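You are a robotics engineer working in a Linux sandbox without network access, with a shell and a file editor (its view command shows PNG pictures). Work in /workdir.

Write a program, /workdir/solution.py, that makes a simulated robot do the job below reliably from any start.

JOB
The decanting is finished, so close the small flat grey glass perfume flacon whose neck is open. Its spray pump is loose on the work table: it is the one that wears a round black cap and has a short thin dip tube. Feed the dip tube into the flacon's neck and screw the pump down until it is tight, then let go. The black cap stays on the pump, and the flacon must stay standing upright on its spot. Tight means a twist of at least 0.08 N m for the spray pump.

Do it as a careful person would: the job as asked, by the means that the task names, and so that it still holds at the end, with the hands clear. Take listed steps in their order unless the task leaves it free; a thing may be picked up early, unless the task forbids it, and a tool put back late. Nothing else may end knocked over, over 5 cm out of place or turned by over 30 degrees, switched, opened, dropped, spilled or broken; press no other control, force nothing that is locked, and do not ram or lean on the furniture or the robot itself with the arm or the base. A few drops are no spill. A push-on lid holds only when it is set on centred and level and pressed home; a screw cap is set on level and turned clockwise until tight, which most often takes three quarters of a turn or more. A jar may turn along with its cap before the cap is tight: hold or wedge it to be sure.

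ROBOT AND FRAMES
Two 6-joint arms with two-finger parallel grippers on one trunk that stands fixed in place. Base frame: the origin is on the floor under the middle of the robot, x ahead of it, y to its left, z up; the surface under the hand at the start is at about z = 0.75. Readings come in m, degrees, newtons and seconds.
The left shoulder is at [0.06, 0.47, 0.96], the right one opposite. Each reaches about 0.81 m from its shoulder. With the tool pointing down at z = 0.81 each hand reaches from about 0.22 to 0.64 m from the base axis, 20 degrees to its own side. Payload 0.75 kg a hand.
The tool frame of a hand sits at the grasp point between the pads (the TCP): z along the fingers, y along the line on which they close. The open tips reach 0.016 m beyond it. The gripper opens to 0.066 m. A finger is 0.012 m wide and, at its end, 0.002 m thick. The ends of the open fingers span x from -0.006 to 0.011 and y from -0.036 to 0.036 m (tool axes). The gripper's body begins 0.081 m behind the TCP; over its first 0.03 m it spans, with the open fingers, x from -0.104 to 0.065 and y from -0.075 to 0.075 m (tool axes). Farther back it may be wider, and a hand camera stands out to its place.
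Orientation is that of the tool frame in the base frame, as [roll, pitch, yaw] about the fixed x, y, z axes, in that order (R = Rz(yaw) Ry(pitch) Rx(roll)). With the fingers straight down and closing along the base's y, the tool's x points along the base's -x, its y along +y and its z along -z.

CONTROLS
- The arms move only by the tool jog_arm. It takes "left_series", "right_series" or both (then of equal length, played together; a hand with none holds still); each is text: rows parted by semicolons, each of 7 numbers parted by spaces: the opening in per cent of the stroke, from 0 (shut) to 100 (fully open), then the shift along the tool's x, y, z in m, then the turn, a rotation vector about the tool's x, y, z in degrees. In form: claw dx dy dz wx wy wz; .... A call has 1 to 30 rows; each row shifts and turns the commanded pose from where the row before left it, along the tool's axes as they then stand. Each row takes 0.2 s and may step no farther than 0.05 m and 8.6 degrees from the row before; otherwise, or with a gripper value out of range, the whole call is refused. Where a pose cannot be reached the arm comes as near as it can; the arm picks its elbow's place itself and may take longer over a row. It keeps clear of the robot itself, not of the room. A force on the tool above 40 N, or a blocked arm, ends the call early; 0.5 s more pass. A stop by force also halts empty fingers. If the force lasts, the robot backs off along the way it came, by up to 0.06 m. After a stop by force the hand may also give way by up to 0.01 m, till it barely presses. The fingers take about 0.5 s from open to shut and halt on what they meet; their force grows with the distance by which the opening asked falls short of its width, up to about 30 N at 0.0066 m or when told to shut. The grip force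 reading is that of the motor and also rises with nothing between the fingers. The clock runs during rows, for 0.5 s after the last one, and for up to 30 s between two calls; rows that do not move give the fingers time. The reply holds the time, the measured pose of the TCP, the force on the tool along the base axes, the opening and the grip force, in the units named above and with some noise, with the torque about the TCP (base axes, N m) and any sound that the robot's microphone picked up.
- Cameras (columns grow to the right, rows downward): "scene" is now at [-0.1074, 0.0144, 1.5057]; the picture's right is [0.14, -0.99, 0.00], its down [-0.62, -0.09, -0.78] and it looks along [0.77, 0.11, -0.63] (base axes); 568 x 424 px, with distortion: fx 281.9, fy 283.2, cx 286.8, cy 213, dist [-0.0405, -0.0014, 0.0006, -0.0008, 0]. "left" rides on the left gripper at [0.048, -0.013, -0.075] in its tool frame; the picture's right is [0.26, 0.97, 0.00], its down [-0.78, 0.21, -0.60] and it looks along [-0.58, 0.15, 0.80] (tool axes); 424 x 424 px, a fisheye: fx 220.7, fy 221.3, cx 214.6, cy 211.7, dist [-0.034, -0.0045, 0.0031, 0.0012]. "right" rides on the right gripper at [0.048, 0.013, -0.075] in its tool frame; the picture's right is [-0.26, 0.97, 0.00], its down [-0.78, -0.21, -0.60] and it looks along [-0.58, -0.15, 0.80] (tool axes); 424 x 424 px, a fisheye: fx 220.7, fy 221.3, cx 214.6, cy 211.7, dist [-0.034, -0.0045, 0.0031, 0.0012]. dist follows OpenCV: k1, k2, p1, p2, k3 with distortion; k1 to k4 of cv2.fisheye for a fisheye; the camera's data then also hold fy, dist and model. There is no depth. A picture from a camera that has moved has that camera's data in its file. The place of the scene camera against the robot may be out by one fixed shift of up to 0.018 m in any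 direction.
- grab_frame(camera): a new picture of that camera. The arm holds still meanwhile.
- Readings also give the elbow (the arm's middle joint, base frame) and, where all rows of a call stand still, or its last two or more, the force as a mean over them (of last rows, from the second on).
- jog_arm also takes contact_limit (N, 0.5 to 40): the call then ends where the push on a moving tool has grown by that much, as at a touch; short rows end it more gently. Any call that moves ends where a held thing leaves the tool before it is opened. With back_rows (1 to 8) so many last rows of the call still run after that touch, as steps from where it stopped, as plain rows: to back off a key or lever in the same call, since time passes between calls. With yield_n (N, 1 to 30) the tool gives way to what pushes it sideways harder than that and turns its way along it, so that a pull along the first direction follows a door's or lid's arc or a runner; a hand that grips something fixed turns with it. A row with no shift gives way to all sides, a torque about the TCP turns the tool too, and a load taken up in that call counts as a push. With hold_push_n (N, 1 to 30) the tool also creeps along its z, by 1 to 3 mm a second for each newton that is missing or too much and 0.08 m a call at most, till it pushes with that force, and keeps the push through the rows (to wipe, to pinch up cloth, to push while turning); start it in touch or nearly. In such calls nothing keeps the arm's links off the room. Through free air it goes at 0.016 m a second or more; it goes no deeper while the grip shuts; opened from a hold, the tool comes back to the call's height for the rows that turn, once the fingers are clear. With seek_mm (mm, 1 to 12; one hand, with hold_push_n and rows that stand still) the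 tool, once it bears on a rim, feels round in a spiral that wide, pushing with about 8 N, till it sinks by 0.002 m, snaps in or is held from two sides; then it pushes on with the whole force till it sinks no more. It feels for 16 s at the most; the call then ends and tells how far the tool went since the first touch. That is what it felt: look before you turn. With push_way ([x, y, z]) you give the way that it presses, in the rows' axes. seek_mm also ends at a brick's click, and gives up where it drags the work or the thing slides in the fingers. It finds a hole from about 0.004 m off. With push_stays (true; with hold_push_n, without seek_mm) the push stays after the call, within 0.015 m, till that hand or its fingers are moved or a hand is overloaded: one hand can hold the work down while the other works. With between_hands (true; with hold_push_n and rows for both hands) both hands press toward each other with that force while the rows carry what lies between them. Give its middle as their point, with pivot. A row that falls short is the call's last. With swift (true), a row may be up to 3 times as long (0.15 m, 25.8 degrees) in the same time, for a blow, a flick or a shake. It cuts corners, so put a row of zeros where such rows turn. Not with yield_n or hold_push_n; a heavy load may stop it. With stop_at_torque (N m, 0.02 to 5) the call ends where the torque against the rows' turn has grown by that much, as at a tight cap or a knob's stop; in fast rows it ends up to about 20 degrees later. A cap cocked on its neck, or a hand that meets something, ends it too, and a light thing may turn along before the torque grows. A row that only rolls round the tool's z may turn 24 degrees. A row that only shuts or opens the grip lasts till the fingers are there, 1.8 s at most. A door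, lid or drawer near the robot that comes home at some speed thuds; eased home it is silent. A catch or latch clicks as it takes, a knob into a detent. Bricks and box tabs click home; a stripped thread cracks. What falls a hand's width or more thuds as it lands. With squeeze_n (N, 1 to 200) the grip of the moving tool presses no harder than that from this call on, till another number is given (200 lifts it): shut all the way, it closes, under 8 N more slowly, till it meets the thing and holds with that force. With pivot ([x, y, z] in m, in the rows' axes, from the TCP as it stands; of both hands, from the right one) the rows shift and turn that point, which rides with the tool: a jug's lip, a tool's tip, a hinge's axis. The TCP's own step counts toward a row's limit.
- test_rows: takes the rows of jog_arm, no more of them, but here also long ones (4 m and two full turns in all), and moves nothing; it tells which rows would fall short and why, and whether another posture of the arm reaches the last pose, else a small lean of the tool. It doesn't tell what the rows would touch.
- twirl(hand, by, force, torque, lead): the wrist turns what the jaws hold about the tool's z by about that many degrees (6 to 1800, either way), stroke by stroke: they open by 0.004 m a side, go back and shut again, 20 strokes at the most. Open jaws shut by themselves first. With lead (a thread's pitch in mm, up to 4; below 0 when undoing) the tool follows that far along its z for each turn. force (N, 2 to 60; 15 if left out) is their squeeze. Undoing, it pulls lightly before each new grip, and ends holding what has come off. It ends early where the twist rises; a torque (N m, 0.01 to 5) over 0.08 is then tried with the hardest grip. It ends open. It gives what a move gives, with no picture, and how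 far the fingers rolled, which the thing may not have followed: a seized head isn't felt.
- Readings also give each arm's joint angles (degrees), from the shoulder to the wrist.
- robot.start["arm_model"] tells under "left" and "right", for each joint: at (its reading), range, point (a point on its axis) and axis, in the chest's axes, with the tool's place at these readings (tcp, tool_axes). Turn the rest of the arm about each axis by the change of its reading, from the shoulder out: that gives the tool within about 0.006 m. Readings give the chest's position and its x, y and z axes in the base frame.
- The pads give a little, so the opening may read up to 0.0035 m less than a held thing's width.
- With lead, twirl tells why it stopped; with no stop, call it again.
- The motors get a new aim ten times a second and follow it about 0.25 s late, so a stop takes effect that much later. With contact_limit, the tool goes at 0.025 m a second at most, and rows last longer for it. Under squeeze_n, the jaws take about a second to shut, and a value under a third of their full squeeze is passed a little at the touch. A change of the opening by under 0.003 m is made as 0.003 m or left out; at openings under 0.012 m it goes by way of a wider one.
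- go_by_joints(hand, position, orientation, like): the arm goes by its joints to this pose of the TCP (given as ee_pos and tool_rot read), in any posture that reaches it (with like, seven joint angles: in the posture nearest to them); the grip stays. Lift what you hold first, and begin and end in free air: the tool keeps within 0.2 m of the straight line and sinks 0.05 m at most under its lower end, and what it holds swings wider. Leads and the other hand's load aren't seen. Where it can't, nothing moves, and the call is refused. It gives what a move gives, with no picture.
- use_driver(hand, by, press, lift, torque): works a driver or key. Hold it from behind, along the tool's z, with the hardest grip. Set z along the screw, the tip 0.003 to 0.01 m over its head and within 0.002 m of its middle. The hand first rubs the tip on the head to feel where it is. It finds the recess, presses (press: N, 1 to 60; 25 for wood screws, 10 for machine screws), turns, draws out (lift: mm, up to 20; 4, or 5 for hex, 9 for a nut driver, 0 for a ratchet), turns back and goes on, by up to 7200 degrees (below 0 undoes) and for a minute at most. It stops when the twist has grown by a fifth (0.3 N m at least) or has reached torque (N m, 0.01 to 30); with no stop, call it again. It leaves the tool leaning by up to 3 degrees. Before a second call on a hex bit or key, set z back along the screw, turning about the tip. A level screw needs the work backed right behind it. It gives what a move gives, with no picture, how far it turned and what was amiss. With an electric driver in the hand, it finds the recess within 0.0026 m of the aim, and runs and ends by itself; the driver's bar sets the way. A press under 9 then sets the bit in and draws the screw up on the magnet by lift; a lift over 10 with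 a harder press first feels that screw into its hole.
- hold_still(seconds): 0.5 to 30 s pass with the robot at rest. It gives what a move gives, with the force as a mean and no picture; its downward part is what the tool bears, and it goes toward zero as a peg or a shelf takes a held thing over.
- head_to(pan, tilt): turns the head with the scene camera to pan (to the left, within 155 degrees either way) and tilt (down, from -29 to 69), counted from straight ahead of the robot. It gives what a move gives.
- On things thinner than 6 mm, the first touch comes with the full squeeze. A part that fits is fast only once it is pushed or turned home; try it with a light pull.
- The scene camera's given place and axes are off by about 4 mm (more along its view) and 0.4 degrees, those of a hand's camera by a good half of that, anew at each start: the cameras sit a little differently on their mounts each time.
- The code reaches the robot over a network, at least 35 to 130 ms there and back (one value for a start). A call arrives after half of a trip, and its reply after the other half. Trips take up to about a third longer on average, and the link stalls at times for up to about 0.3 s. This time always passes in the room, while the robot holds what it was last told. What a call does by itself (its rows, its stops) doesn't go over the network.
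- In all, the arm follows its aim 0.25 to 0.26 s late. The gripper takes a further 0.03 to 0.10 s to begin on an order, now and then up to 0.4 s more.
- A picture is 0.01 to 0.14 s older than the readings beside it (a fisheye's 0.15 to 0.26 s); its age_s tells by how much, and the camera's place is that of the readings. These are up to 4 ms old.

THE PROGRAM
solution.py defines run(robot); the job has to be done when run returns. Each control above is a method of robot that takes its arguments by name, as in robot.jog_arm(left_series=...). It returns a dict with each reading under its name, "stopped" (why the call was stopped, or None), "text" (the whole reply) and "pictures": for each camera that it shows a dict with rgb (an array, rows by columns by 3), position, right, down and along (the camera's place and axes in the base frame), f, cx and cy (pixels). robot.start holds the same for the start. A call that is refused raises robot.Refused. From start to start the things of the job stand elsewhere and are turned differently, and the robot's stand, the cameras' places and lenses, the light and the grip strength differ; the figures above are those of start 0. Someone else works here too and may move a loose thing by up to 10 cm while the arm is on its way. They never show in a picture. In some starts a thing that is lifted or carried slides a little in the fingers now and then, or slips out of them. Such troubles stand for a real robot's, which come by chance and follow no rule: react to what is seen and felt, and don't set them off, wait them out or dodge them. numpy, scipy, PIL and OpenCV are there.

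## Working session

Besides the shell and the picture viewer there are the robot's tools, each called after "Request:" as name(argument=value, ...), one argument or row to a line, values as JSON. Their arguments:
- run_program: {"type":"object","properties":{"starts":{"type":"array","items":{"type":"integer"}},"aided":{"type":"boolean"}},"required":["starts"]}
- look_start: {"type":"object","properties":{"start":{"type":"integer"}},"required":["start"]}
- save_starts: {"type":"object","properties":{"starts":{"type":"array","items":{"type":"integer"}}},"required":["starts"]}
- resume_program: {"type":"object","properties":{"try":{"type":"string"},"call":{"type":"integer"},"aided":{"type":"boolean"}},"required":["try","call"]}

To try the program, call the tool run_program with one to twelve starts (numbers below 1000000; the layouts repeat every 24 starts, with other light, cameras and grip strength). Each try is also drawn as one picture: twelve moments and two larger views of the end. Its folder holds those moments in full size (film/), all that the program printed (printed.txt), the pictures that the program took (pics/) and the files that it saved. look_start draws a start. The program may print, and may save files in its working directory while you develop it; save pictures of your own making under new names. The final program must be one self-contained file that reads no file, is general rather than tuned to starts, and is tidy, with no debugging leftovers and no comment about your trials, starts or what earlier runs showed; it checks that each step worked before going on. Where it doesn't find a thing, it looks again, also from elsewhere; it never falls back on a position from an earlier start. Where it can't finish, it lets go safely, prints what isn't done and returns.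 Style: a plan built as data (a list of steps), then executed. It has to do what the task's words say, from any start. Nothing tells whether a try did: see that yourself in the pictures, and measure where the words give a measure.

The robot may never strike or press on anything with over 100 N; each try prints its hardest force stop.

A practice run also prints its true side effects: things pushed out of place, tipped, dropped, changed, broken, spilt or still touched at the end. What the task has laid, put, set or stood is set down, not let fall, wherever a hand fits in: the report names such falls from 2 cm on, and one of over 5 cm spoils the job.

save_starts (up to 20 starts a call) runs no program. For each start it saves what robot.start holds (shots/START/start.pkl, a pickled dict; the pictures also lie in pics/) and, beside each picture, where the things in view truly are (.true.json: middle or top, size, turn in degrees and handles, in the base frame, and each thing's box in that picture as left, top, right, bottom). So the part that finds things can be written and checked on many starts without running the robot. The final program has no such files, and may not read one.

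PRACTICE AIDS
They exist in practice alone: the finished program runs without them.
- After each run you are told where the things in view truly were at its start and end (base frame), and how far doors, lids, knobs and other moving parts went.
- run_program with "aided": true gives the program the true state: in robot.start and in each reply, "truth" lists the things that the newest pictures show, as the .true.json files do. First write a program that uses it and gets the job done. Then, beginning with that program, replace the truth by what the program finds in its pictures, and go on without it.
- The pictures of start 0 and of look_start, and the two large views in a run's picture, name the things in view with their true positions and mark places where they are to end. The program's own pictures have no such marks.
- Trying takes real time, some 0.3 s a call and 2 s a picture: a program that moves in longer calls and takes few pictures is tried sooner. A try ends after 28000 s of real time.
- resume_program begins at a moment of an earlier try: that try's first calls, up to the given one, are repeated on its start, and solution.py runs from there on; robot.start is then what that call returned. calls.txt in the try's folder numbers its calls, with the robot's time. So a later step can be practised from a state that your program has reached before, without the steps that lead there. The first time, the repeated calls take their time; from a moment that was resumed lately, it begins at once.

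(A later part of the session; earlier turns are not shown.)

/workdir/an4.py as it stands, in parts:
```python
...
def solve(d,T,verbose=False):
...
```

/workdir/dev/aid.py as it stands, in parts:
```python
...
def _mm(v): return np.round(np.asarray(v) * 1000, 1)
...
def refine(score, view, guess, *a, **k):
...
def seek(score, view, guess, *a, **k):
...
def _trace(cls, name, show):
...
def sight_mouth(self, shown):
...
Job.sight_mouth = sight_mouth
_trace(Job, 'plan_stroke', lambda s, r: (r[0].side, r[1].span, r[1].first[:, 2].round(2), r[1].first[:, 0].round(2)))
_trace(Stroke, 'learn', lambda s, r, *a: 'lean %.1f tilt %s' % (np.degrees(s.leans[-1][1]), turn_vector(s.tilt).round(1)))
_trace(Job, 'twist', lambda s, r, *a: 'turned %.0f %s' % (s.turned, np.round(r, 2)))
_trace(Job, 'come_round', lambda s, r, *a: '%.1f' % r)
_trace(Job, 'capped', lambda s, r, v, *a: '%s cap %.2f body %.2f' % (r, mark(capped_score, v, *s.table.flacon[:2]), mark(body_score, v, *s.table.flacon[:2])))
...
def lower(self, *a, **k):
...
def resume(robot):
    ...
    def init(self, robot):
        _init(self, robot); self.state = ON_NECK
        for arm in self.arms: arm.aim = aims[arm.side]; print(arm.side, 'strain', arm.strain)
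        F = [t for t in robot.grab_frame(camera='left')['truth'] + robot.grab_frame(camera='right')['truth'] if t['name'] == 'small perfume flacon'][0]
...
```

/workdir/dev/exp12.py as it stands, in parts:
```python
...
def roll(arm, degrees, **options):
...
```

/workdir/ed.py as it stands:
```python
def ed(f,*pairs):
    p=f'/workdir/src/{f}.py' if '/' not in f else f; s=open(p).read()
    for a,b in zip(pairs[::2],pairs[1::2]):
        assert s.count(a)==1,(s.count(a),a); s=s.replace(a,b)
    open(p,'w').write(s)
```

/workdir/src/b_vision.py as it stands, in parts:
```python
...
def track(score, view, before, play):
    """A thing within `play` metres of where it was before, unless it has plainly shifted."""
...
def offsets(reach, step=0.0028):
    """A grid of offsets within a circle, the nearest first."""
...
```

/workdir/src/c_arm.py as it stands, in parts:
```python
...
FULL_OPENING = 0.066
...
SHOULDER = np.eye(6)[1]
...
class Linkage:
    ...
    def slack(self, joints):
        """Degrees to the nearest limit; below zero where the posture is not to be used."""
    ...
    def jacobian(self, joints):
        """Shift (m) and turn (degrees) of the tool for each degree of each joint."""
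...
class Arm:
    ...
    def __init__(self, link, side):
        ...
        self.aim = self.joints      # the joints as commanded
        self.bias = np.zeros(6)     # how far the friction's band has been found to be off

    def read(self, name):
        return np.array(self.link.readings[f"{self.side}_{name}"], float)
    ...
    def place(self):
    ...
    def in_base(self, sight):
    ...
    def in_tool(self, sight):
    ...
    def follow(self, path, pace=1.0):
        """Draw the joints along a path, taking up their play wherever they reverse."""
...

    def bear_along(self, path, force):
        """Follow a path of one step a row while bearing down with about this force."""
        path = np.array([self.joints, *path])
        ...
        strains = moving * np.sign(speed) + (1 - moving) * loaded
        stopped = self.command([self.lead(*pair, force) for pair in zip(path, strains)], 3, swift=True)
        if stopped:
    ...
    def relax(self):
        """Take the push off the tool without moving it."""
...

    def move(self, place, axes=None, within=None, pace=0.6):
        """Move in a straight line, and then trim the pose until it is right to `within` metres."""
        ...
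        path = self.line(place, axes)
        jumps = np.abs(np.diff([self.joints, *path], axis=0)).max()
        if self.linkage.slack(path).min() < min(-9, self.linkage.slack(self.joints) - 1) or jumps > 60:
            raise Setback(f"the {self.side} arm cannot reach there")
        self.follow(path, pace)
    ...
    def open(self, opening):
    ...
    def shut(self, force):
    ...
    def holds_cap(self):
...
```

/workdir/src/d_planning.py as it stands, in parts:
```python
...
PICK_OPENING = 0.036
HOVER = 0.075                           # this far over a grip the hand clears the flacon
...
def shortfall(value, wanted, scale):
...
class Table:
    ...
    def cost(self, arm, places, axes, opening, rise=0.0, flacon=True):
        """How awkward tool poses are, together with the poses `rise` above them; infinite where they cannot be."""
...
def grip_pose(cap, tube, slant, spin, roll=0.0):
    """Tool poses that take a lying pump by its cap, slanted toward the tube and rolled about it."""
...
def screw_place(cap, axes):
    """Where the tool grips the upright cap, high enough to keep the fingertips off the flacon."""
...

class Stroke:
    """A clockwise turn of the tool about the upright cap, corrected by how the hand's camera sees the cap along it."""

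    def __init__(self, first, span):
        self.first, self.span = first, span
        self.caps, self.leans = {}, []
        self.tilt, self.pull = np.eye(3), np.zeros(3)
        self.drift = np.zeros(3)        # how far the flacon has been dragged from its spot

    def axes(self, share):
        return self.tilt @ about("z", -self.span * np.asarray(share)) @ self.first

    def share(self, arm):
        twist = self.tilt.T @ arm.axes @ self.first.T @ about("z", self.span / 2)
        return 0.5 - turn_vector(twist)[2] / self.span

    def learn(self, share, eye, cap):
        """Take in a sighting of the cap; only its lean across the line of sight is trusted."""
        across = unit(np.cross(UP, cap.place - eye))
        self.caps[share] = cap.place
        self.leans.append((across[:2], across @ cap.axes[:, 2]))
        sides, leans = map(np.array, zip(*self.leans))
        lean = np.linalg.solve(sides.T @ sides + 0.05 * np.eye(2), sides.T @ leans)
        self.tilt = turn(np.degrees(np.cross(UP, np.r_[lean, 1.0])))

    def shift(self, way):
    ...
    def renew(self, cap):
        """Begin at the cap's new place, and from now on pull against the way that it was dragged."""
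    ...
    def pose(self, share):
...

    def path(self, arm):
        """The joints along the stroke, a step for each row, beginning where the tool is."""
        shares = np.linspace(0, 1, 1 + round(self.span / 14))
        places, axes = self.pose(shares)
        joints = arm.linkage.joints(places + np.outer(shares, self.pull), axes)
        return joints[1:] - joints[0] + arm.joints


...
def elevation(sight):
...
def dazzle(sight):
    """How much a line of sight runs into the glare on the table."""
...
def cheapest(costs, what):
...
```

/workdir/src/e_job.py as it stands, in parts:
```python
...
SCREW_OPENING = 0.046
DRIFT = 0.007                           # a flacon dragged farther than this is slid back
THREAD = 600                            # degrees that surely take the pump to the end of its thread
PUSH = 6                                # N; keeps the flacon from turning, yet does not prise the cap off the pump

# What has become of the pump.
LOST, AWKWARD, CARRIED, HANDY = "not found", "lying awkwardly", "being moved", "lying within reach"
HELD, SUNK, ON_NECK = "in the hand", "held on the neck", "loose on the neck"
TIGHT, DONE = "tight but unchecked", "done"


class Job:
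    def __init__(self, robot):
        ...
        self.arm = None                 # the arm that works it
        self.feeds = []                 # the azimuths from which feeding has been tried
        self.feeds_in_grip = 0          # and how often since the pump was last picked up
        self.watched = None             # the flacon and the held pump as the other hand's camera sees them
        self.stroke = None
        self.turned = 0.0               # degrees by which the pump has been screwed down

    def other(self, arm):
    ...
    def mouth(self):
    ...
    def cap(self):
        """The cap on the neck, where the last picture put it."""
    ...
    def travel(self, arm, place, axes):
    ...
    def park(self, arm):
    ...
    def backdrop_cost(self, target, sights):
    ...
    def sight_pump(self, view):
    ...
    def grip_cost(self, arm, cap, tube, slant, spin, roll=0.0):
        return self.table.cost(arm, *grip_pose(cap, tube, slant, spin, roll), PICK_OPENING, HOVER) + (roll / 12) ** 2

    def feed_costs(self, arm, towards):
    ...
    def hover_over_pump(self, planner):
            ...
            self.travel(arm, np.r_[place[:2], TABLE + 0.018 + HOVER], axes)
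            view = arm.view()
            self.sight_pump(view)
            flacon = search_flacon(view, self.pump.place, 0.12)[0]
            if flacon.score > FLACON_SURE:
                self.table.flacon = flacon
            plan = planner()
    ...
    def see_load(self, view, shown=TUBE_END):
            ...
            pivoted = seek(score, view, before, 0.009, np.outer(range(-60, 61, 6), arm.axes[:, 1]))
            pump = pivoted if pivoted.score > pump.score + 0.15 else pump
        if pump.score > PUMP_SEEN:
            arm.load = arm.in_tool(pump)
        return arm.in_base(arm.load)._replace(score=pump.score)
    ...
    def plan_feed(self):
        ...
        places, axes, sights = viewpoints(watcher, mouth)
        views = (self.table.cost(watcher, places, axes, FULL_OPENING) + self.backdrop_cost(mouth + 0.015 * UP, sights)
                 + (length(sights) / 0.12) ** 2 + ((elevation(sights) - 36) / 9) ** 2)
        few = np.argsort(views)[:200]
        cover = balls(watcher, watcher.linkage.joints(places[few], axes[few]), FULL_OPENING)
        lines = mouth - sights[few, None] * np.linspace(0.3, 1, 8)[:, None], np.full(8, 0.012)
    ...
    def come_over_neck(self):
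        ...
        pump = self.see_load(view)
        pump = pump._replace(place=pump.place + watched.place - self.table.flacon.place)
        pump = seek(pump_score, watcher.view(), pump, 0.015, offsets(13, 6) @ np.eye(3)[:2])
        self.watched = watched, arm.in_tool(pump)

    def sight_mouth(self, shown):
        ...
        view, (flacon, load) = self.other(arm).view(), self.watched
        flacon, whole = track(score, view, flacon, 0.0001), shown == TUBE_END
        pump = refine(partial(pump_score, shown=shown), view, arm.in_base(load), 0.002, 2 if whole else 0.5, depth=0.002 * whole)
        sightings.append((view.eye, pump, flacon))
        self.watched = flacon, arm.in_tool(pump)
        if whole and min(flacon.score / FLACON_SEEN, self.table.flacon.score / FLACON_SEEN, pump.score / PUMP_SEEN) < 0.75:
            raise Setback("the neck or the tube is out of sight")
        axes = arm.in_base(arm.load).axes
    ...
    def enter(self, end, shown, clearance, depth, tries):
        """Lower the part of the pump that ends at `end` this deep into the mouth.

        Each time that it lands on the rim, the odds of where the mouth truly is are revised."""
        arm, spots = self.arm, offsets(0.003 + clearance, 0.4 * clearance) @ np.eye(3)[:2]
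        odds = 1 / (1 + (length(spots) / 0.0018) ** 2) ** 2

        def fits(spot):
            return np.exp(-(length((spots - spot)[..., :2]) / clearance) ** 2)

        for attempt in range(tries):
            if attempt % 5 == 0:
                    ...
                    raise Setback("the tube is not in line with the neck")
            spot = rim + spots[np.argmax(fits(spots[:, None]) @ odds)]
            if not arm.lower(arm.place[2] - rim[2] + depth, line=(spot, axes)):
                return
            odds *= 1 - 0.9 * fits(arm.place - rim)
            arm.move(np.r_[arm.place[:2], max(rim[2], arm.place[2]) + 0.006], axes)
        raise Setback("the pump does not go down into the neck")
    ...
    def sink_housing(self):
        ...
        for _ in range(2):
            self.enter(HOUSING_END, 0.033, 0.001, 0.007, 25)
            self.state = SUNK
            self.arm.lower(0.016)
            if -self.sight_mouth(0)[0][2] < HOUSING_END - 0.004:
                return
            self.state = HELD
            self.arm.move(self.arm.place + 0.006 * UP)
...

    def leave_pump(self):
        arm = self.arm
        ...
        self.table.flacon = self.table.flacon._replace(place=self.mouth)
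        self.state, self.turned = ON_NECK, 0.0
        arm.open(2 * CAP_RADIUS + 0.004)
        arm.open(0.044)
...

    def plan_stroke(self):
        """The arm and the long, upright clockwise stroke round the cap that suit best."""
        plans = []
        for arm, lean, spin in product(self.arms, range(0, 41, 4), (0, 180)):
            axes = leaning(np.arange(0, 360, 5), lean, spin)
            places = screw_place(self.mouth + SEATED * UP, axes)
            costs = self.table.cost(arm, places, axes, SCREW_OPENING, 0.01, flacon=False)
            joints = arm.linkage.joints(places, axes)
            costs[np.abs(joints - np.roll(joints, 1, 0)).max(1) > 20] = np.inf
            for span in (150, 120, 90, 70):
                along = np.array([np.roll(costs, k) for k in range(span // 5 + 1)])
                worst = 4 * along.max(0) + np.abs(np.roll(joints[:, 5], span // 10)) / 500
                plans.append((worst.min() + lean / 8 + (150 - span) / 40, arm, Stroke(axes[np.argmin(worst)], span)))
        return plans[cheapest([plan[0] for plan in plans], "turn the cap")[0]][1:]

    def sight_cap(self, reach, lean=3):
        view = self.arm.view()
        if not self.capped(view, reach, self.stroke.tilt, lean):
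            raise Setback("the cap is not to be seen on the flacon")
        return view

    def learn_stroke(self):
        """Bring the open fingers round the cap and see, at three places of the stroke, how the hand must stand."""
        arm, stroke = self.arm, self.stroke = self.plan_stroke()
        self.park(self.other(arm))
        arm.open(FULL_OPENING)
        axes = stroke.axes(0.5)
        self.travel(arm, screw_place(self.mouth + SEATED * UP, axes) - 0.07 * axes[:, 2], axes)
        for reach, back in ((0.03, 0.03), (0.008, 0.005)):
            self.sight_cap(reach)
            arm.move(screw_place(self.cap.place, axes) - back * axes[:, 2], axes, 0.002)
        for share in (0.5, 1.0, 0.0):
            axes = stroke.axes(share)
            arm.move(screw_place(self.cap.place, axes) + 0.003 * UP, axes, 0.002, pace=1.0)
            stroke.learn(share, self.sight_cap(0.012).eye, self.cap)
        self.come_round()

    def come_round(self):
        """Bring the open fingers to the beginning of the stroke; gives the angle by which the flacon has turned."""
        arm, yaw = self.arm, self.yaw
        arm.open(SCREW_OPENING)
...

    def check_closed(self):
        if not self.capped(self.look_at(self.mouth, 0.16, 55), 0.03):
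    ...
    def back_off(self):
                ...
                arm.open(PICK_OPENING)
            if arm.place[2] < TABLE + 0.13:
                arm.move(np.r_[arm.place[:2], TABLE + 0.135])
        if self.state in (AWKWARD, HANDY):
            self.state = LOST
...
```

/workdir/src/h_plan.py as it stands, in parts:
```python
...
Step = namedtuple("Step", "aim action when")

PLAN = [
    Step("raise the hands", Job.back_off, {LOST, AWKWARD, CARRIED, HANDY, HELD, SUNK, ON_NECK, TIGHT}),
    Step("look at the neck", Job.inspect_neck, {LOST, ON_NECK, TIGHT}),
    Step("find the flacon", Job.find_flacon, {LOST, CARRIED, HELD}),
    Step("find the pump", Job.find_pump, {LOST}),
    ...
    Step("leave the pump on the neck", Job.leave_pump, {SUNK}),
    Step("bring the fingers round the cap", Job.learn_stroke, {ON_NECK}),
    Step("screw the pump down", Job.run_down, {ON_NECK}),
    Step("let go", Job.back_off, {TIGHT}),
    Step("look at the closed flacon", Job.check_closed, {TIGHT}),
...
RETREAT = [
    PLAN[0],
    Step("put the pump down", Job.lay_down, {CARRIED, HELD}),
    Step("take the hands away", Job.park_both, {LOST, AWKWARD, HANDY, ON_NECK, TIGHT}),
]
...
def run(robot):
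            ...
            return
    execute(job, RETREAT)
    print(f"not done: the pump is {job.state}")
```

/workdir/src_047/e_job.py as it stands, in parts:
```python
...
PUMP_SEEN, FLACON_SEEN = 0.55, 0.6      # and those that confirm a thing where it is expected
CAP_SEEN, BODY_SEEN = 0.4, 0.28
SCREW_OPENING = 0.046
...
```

View /workdir/m.png

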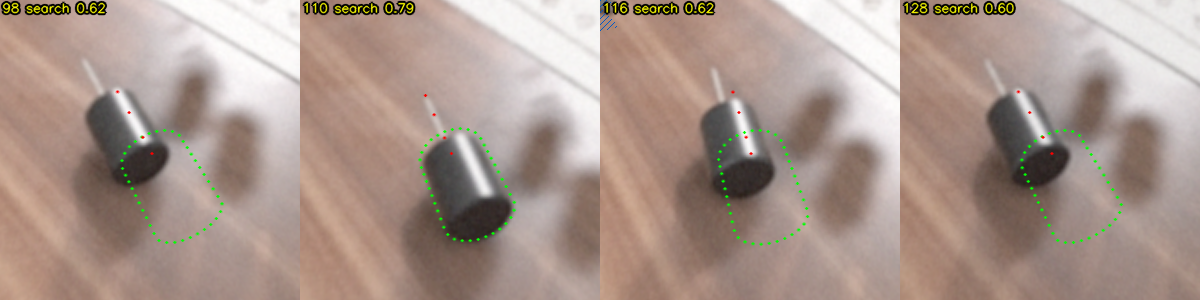

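```bash
cd /workdir; cp -r src src_050; cat > e1.py <<'E'
from ed import ed
ed('b_vision','CAP_SEEN, BODY_SEEN = 0.4, 0.28','CAP_SEEN, BODY_SEEN, TUBE_SEEN = 0.4, 0.28, 0.8')
ed('c_arm',
'''        self.bias = np.zeros(6)     # how far the friction's band has been found to be off
''','''        self.bias = np.zeros(6)     # how far the friction's band has been found to be off
        self.tilt = np.eye(3)       # how the true vertical leans in this arm's readings, over the flacon
''',
'''    def bear_along(self, path, force):
        """Follow a path of one step a row while bearing down with about this force."""''',
'''    def bear_along(self, path, force, pace=1.0):
        """Follow a path while bearing down with about this force."""''',
'zip(path, strains)], 3, swift=True)','zip(path, strains)], pace, swift=pace > 1)',
'''    def move(self, place, axes=None, within=None, pace=0.6):''','''    def reaches(self, path):
        jumps = np.abs(np.diff([self.joints, *path], axis=0)).max()
        return self.linkage.slack(path).min() >= min(-9, self.linkage.slack(self.joints) - 1) and jumps < 60

    def rise(self, height):
        """Bring the tool up to this height: straight where the arm can, else by the shoulder alone."""
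        for level in np.arange(height, self.place[2], -0.03)[::-1]:
            path = self.line(np.r_[self.place[:2], level], self.axes)
            lift = (level - self.place[2]) / self.linkage.jacobian(self.joints)[2, 1]
            self.follow(path if self.reaches(path) else [self.joints + lift * SHOULDER], 0.6)

    def move(self, place, axes=None, within=None, pace=0.6):''',
'''        jumps = np.abs(np.diff([self.joints, *path], axis=0)).max()
        if self.linkage.slack(path).min() < min(-9, self.linkage.slack(self.joints) - 1) or jumps > 60:
''','''        if not self.reaches(path):
''')
ed('d_planning',
'''class Stroke:
    """A clockwise turn of the tool about the upright cap, corrected by how the hand's camera sees the cap along it."""

    def __init__(self, first, span):
        self.first, self.span = first, span
        self.caps, self.leans = {}, []
        self.tilt, self.pull = np.eye(3), np.zeros(3)
        self.drift = np.zeros(3)        # how far the flacon has been dragged from its spot

    def axes(self, share):
        return self.tilt @ about("z", -self.span * np.asarray(share)) @ self.first

    def share(self, arm):
        twist = self.tilt.T @ arm.axes @ self.first.T @ about("z", self.span / 2)
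        return 0.5 - turn_vector(twist)[2] / self.span

    def learn(self, share, eye, cap):
        """Take in a sighting of the cap; only its lean across the line of sight is trusted."""
        across = unit(np.cross(UP, cap.place - eye))
        self.caps[share] = cap.place
        self.leans.append((across[:2], across @ cap.axes[:, 2]))
        sides, leans = map(np.array, zip(*self.leans))
        lean = np.linalg.solve(sides.T @ sides + 0.05 * np.eye(2), sides.T @ leans)
        self.tilt = turn(np.degrees(np.cross(UP, np.r_[lean, 1.0])))
''','''class Hole:
    """The odds of where a hole truly lies, as offsets from the place at which it was seen."""

    def __init__(self, clearance):
        self.clearance = clearance
        self.spots = offsets(0.003 + clearance, 0.4 * clearance) @ np.eye(3)[:2]
        self.odds = 1 / (1 + (length(self.spots) / 0.0018) ** 2) ** 2

    def fits(self, offset):
        return np.exp(-(length((self.spots - offset)[..., :2]) / self.clearance) ** 2)

    def likeliest(self):
        return self.spots[np.argmax(self.fits(self.spots[:, None]) @ self.odds)]

    def missed(self, offset):
        self.odds *= 1 - 0.9 * self.fits(offset)


class Stroke:
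    """A clockwise turn of a tool about the upright cap, corrected by how the hand's camera sees the cap along it."""

    def __init__(self, arm, first, span):
        self.arm, self.first, self.span = arm, first, span
        self.caps, self.leans = {}, {}  # what was seen at each share of the stroke
        self.drift = np.zeros(3)        # how far the flacon has been dragged from its spot
        self.pull = np.zeros(3)

    def axes(self, share):
        return self.arm.tilt @ about("z", -self.span * np.asarray(share)) @ self.first

    def learn(self, share, eye, cap):
        """Take in one of three sightings of the cap; only its lean across the line of sight is trusted."""
        across = unit(np.cross(UP, cap.place - eye))
        self.drift = self.drift + (cap.place - self.caps.get(share, cap.place)) * LEVEL / 3
        self.caps[share], self.leans[share] = cap.place, (across[:2], across @ cap.axes[:, 2])
        sides, leans = map(np.array, zip(*self.leans.values()))
        lean = np.linalg.solve(sides.T @ sides + 0.05 * np.eye(2), sides.T @ leans)
        self.arm.tilt = turn(np.degrees(np.cross(UP, np.r_[lean, 1.0])))
''',
'''    def path(self, arm):
        """The joints along the stroke, a step for each row, beginning where the tool is."""
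        shares = np.linspace(0, 1, 1 + round(self.span / 14))
        places, axes = self.pose(shares)
        joints = arm.linkage.joints(places + np.outer(shares, self.pull), axes)
        return joints[1:] - joints[0] + arm.joints
''','''    def path(self, angle):
        """The joints along so many degrees of the stroke, beginning where the tool is."""
        shares = np.linspace(0, angle / self.span, 1 + round(angle / 14))
        places, axes = self.pose(shares)
        joints = self.arm.linkage.joints(places + np.outer(shares, self.pull), axes)
        return joints[1:] - joints[0] + self.arm.joints
''')
s=open('src/e_job.py').read()
i=s.index('    def plan_stroke(self):'); j=s.index('    def check_closed(self):')
s=s[:i]+'''    def plan_stroke(self):
        """The long, upright clockwise stroke round the cap that suits best."""
        plans = []
        for arm, lean, spin in product(self.arms, range(0, 41, 4), (0, 180)):
            firsts = leaning(np.arange(0, 360, 5), lean, spin)
            axes = arm.tilt @ firsts
            places = screw_place(self.mouth + SEATED * UP, axes)
            costs = self.table.cost(arm, places, axes, SCREW_OPENING, 0.01, flacon=False)
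            joints = arm.linkage.joints(places, axes)
            costs[np.abs(joints - np.roll(joints, 1, 0)).max(1) > 20] = np.inf
            for span in (150, 120, 90, 70):
                along = np.array([np.roll(costs, k) for k in range(span // 5 + 1)])
                worst = 4 * along.max(0) + np.abs(np.roll(joints[:, 5], span // 10)) / 500
                plans.append((worst.min() + lean / 8 + (150 - span) / 40, Stroke(arm, firsts[np.argmin(worst)], span)))
        return plans[cheapest([plan[0] for plan in plans], "turn the cap")[0]][1]

    def sight_cap(self, reach, lean=3):
        view = self.arm.view()
        if not self.capped(view, reach, self.arm.tilt, lean):
            raise Setback("the cap is not to be seen on the flacon")
        return view

    def approach_cap(self):
        """Bring the open fingers down round the cap, as they stand at the end of a stroke."""
        self.stroke = self.plan_stroke()
        arm = self.arm = self.stroke.arm
        self.park(self.other(arm))
        arm.open(FULL_OPENING)
        axes = self.stroke.axes(1.0)
        self.travel(arm, screw_place(self.mouth + SEATED * UP, axes) - 0.07 * axes[:, 2], axes)
        for reach, back in ((0.03, 0.03), (0.008, 0.005)):
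            self.sight_cap(reach)
            arm.move(screw_place(self.cap.place, axes) - back * axes[:, 2], axes, 0.002)
        self.learn_stroke()

    def learn_stroke(self):
        """Go back along the stroke with open fingers and see, at three places, how the hand must stand."""
        arm, stroke = self.arm, self.stroke
        arm.open(FULL_OPENING)
        for share in (1.0, 0.5, 0.0):
            axes = stroke.axes(share)
            arm.move(screw_place(stroke.caps.get(share, self.cap.place), axes) + 0.003 * UP, axes, 0.002, pace=1.0)
            stroke.learn(share, self.sight_cap(0.012).eye, self.cap)
        arm.open(SCREW_OPENING)

    def come_round(self):
        """Bring the open fingers to the beginning of the stroke; gives the angle by which the flacon has turned."""
        yaw, (place, axes) = self.yaw, self.stroke.pose(0.0)
        self.arm.move(place + 0.002 * UP, axes, pace=1.0)
        self.sight_cap(0.012, lean=0.7)
        self.stroke.renew(self.cap.place)
        return wrap(yaw - self.yaw - 70, 180) + 70

    def grip_cap(self):
        """Take hold of the cap, and slide the flacon back by it if the strokes have dragged it from its spot."""
        arm, stroke = self.arm, self.stroke
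        arm.move(*stroke.pose(0.0), within=0.001)
        arm.relax()
        arm.shut(30)
        if not arm.holds_cap():
            raise Setback("the fingers missed the cap")
        if length(stroke.drift) > DRIFT:
            start = arm.place
            arm.move(start - stroke.drift, pace=0.3)
            stroke.shift((arm.place - start) * LEVEL)

    def release_cap(self):
        self.arm.relax()
        self.arm.open(SCREW_OPENING)
        self.arm.move(self.arm.place + 0.006 * UP)

    def twist(self, angle, pace):
        """Grip the cap, bear down on it so that the table holds the flacon, turn it and let go."""
        self.grip_cap()
        self.arm.bear_along([], self.push)
        self.arm.bear_along(self.stroke.path(angle), self.push, pace)
        self.release_cap()

    def start_thread(self):
        """The first stroke also sets the pump level, so the stroke is learned anew after it."""
        self.twist(self.stroke.span, SLOW)
        self.state, self.turned = THREADED, 0.0
        self.learn_stroke()

    def run_down(self):
        """Turn the pump to the end of its thread, bearing down harder if the flacon turns along."""
        for _ in range(12):
            if self.turned > THREAD:
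                return
            angle = min(self.stroke.span, THREAD - self.turned + 30)
            self.twist(angle, SLOW)
            followed = self.come_round()
            self.turned += angle - followed
            if followed > max(angle / 4, PROOF):
                self.push = min(self.push + 3, MOST_PUSH)
        raise Setback("the pump does not run down its thread")

    def tighten(self):
        """A quick twist carries the pressed-down flacon round only through a tight pump and a cap that is fast on it."""
        for _ in range(3):
            self.twist(LAST_TWIST, QUICK)
            if self.come_round() > PROOF:
                self.state = TIGHT
                return
            self.twist(self.stroke.span, SLOW)
            self.come_round()
        self.state = SLIPPING
        raise Setback("the twist does not reach the flacon")

    def press_cap_home(self):
        """Lift the cap a little, put it back and press it onto the pump."""
        arm = self.arm
        self.grip_cap()
        line = arm.place, arm.axes
        arm.move(arm.place + 0.018 * UP, pace=0.3)
        arm.lower(0.026, line=line)
        arm.bear_along([], MOST_PUSH)
        self.release_cap()
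        self.state, self.turned = THREADED, 0.0
        self.come_round()

'''+s[j:]
open('src/e_job.py','w').write(s)
ed('e_job',
'''THREAD = 600                            # degrees that surely take the pump to the end of its thread
PUSH = 6                                # N; keeps the flacon from turning, yet does not prise the cap off the pump
''','''THREAD = 400                            # degrees that take the pump past the end of its thread
PUSH, MOST_PUSH = 9, 15                 # N; they keep the flacon from turning, yet do not prise the cap off the pump
SLOW, QUICK = 0.6, 3.0                  # the paces of the strokes
LAST_TWIST, PROOF = 56, 10              # degrees of the quick twist, and how many of them the flacon must follow
''',
'''TIGHT, DONE = "tight but unchecked", "done"
''','''THREADED, SLIPPING = "on the thread but not tight", "not turning with its cap"
TIGHT, DONE = "tight but unchecked", "done"
''',
'''        self.feeds = []  ''','''        self.blind = []                 # the tool's axes wherever a hovering hand could not make out the pump
        self.feeds = []  ''',
'''        self.stroke = None
''','''        self.stroke = None
        self.push = PUSH
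''',
'''        return self.table.cost(arm, *grip_pose(cap, tube, slant, spin, roll), PICK_OPENING, HOVER) + (roll / 12) ** 2
''','''        """How awkward grips are, and how poor the view of the pump is from over them."""
        places, axes = grip_pose(cap, tube, slant, spin, roll)
        sights = cap - places - HOVER * UP - axes @ arm.camera
        return (self.table.cost(arm, places, axes, PICK_OPENING, HOVER) + (roll / 12) ** 2
                + dazzle(sights) + shortfall(elevation(sights), 62, 6)
                + sum(shortfall(length(length(axes - tried)), 0.9, 0.25) for tried in self.blind))
''',
'''            view = arm.view()
            self.sight_pump(view)
''','''            view = arm.view()
            self.blind.append(axes)
            self.sight_pump(view)
            self.blind.pop()
''',
'''            pump = pivoted if pivoted.score > pump.score + 0.15 else pump
        if pump.score > PUMP_SEEN:
''','''            pump = pivoted if pivoted.score > pump.score + 0.15 else pump
        if pump.score > TUBE_SEEN:
''',
'''        views = (self.table.cost(watcher, places, axes, FULL_OPENING) + self.backdrop_cost(mouth + 0.015 * UP, sights)
                 + (length(sights) / 0.12) ** 2 + ((elevation(sights) - 36) / 9) ** 2)
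''','''        views = (self.table.cost(watcher, places, axes, FULL_OPENING)
                 + sum(self.backdrop_cost(mouth + up * UP, sights + up * UP) for up in (0.01, 0.02, 0.03, 0.04))
                 + (length(sights) / 0.12) ** 2 + ((elevation(sights) - 38) / 9) ** 2)
''',
'''        pump = pump._replace(place=pump.place + watched.place - self.table.flacon.place)
        pump = seek(pump_score, watcher.view(), pump, 0.015, offsets(13, 6) @ np.eye(3)[:2])
        self.watched = watched, arm.in_tool(pump)
''','''        self.watched = watched, arm.in_tool(pump._replace(place=pump.place + watched.place - self.table.flacon.place))
''',
'''        flacon, whole = track(score, view, flacon, 0.0001), shown == TUBE_END
        pump = refine(partial(pump_score, shown=shown), view, arm.in_base(load), 0.002, 2 if whole else 0.5, depth=0.002 * whole)
''','''        flacon, pump, whole = track(score, view, flacon, 0.0001), arm.in_base(load), shown == TUBE_END
        if whole:
            pump = seek(pump_score, view, pump, 0.015, offsets(13, 6) @ np.eye(3)[:2])
        pump = refine(partial(pump_score, shown=shown), view, pump, 0.002, 2 if whole else 0.5, depth=0.002 * whole)
''',
'''        if whole and min(flacon.score / FLACON_SEEN, self.table.flacon.score / FLACON_SEEN, pump.score / PUMP_SEEN) < 0.75:
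''','''        if whole and (min(flacon.score, self.table.flacon.score) < 0.75 * FLACON_SEEN or pump.score < 0.9 * TUBE_SEEN):
''',
'''        """Lower the part of the pump that ends at `end` this deep into the mouth.

        Each time that it lands on the rim, the odds of where the mouth truly is are revised."""
        arm, spots = self.arm, offsets(0.003 + clearance, 0.4 * clearance) @ np.eye(3)[:2]
        odds = 1 / (1 + (length(spots) / 0.0018) ** 2) ** 2

        def fits(spot):
            return np.exp(-(length((spots - spot)[..., :2]) / clearance) ** 2)

''','''        """Lower the part of the pump that ends at `end` this deep into the mouth; gives the tool's height at the rim.

        Each time that it lands on the rim, the odds of where the mouth truly is are revised."""
        arm, hole = self.arm, Hole(clearance)
''',
'''            spot = rim + spots[np.argmax(fits(spots[:, None]) @ odds)]
            if not arm.lower(arm.place[2] - rim[2] + depth, line=(spot, axes)):
                return
            odds *= 1 - 0.9 * fits(arm.place - rim)
''','''            if not arm.lower(arm.place[2] - rim[2] + depth, line=(rim + hole.likeliest(), axes)):
                return rim[2]
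            hole.missed(arm.place - rim)
''',
'''            self.enter(HOUSING_END, 0.033, 0.001, 0.007, 25)
            self.state = SUNK
            self.arm.lower(0.016)
            if -self.sight_mouth(0)[0][2] < HOUSING_END - 0.004:
                return
''','''            rim = self.enter(HOUSING_END, 0.033, 0.001, 0.007, 25)
            self.state = SUNK
            self.arm.lower(0.016)
            if -self.sight_mouth(0)[0][2] < HOUSING_END - 0.004:
                return self.seat_collar(rim - HOUSING_END + SEATED + 0.002)
''',
'''    def leave_pump(self):''','''    def seat_collar(self, seated):
        """While the tool stays over this height, the collar may stand on the rim: feel round until it drops over it."""
        arm, hole = self.arm, Hole(0.001)
        rim, axes = arm.place, arm.axes
        for _ in range(6):
            if arm.place[2] < max(seated, rim[2] - 0.003):
                return
            hole.missed(arm.place - rim)
            arm.move(np.r_[arm.place[:2], rim[2] + 0.004], axes)
            arm.lower(0.014, line=(rim + hole.likeliest(), axes))

    def leave_pump(self):''',
'''        self.state, self.turned = ON_NECK, 0.0
        arm.open(2''','''        self.state = ON_NECK
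        arm.open(2''',
'''            if arm.place[2] < TABLE + 0.13:
                arm.move(np.r_[arm.place[:2], TABLE + 0.135])
''','''            arm.rise(TABLE + 0.135)
''')
ed('h_plan',
'''PLAN = [
    Step("raise the hands", Job.back_off, {LOST, AWKWARD, CARRIED, HANDY, HELD, SUNK, ON_NECK, TIGHT}),
    Step("look at the neck", Job.inspect_neck, {LOST, ON_NECK, TIGHT}),
''','''ON_TABLE, IN_HAND = {LOST, AWKWARD, HANDY}, {CARRIED, HELD}
ON_FLACON = {ON_NECK, THREADED, SLIPPING, TIGHT}

PLAN = [
    Step("raise the hands", Job.back_off, {SUNK} | ON_TABLE | IN_HAND | ON_FLACON),
    Step("look at the neck", Job.inspect_neck, {LOST} | ON_FLACON),
''',
'Job.find_flacon, {LOST, CARRIED, HELD}','Job.find_flacon, {LOST} | IN_HAND',
'''    Step("bring the fingers round the cap", Job.learn_stroke, {ON_NECK}),
    Step("screw the pump down", Job.run_down, {ON_NECK}),
''','''    Step("bring the fingers round the cap", Job.approach_cap, {ON_NECK, THREADED, SLIPPING}),
    Step("press the cap home on the pump", Job.press_cap_home, {SLIPPING}),
    Step("start the pump on its thread", Job.start_thread, {ON_NECK}),
    Step("screw the pump down", Job.run_down, {THREADED}),
    Step("tighten the pump", Job.tighten, {THREADED}),
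''',
'Job.lay_down, {CARRIED, HELD}','Job.lay_down, IN_HAND',
'Job.park_both, {LOST, AWKWARD, HANDY, ON_NECK, TIGHT}','Job.park_both, ON_TABLE | ON_FLACON',
'''    execute(job, RETREAT)
''','''    for step in RETREAT:
        execute(job, [step])
''')
ed('dev/aid.py',"lambda s, r: (r[0].side, r[1].span, r[1].first[:, 2].round(2), r[1].first[:, 0].round(2))","lambda s, r: (r.arm.side, r.span, r.first[:, 2].round(2), r.first[:, 0].round(2))",
"'lean %.1f tilt %s' % (np.degrees(s.leans[-1][1]), turn_vector(s.tilt).round(1))","'lean %.1f tilt %s drift %s' % (np.degrees(s.leans[a[0]][1]), turn_vector(s.arm.tilt).round(1), _mm(s.drift))",
"'turned %.0f %s' % (s.turned, np.round(r, 2))","'turned %.0f push %d %s' % (s.turned, s.push, a)",
"_trace(Job, 'come_round'","_trace(Job, 'seat_collar', lambda s, r, h: 'over by %.1f' % (1e3 * (s.arm.place[2] - h)))\n_trace(Job, 'come_round'")
E
python e1.py; ./build.sh aid exp11; export OMP_NUM_THREADS=1; python t_plan.py
```

```text
1771 solution.py
 0 carry r 4.6 [-10, 0, -16] -> [ 0.42 -0.15] 135 | feed r 0.0 80 watch az -40 el 39 d 0.16 lean 60 camup 0.9 1.0s
 1 carry l 0.7 [-20, 0, 0] -> [0.42 0.09] 30 | feed l 0.0 -20 watch az 96 el 30 d 0.20 lean 50 camup -0.8 1.0s
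 2 carry l 0.6 [-20, 0, 0] -> [0.42 0.  ] 90 | feed r 0.0 160 watch az -100 el 39 d 0.16 lean 60 camup 0.9 1.0s
 3 carry l 20.6 [-20, 0, 16] -> [ 0.36 -0.03] 105 | feed r 0.0 90 watch az -12 el 49 d 0.20 lean 50 camup 0.8 1.0s
 4 carry l 1.2 [-15, 180, 8] -> [0.45 0.18] 30 | feed l 0.0 -10 watch az 100 el 39 d 0.16 lean 60 camup 0.9 1.0s
 5 carry l 3.0 [-35, 0, 8] -> [0.39 0.09] 60 | feed l 0.4 -30 watch az 85 el 39 d 0.16 lean 60 camup 0.9 1.0s
 6 carry l 3.6 [10, 0, -16] -> [0.45 0.15] 15 | feed l 0.0 -10 watch az 100 el 39 d 0.16 lean 60 camup 0.9 0.9s
 7 carry l 3.3 [-30, 0, 0] -> [0.45 0.  ] 90 | feed r 2.0 0 watch az -85 el 39 d 0.25 lean 60 camup 0.9 1.0s
 8 carry l 0.8 [-20, 0, 0] -> [0.42 0.09] 30 | feed l 0.0 -30 watch az 85 el 39 d 0.16 lean 60 camup 0.9 1.0s
 9 carry l 0.6 [-20, 0, 0] -> [0.42 0.03] 90 | feed r 0.0 130 watch az -130 el 39 d 0.16 lean 60 camup 0.9 1.0s
10 carry l 0.9 [-20, 180, 0] -> [0.42 0.09] 30 | feed l 0.0 -10 watch az 96 el 30 d 0.20 lean 50 camup -0.8 0.9s
11 carry r 1.2 [-20, 0, -8] -> [ 0.42 -0.03] 270 | feed l 0.0 -130 watch az 130 el 39 d 0.16 lean 60 camup 0.9 1.0s
12 carry l 0.8 [-20, 0, 0] -> [0.42 0.09] 30 | feed l 0.1 -30 watch az 94 el 40 d 0.20 lean 40 camup -0.6 0.9s
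13 carry l 0.9 [-20, 0, 0] -> [0.39 0.09] 60 | feed l 0.9 -30 watch az 94 el 40 d 0.20 lean 40 camup -0.6 1.0s
14 carry l 3.0 [-35, 0, 8] -> [0.39 0.09] 225 | feed l 0.0 -30 watch az 85 el 39 d 0.16 lean 60 camup 0.9 1.0s
15 carry r 1.2 [-20, 0, -8] -> [ 0.42 -0.03] 270 | feed l 0.0 -100 watch az 160 el 39 d 0.16 lean 60 camup 0.9 0.9s
16 carry l 0.3 [-10, 180, 0] -> [0.45 0.12] 270 | feed l 0.0 -10 watch az 96 el 30 d 0.20 lean 50 camup -0.8 1.0s
17 carry l 1.4 [-30, 0, 0] -> [0.45 0.  ] 90 | feed r 0.0 130 watch az -130 el 39 d 0.16 lean 60 camup 0.9 1.0s
18 carry l 1.5 [-15, 0, 0] -> [0.42 0.12] 30 | feed l 0.0 -120 watch az 130 el 39 d 0.16 lean 60 camup 0.9 0.9s
19 carry l 0.8 [-20, 0, 0] -> [0.42 0.09] 30 | feed l 0.0 -90 watch az -5 el 39 d 0.25 lean 60 camup 0.9 1.0s
20 carry r 1.6 [-20, 0, -8] -> [ 0.36 -0.12] 300 | feed r 0.2 0 watch az -85 el 39 d 0.25 lean 60 camup 0.9 0.9s
21 carry l 0.7 [-20, 0, 0] -> [0.45 0.  ] 90 | feed r 0.0 130 watch az -130 el 39 d 0.16 lean 60 camup 0.9 1.0s
22 carry l 0.7 [-20, 180, 0] -> [ 0.42 -0.03] 105 | feed r 0.0 120 watch az -132 el 49 d 0.16 lean 50 camup 0.8 0.9s
23 carry l 0.3 [-10, 180, 0] -> [0.45 0.12] 270 | feed l 0.0 -20 watch az 85 el 39 d 0.16 lean 60 camup 0.9 0.9s
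```

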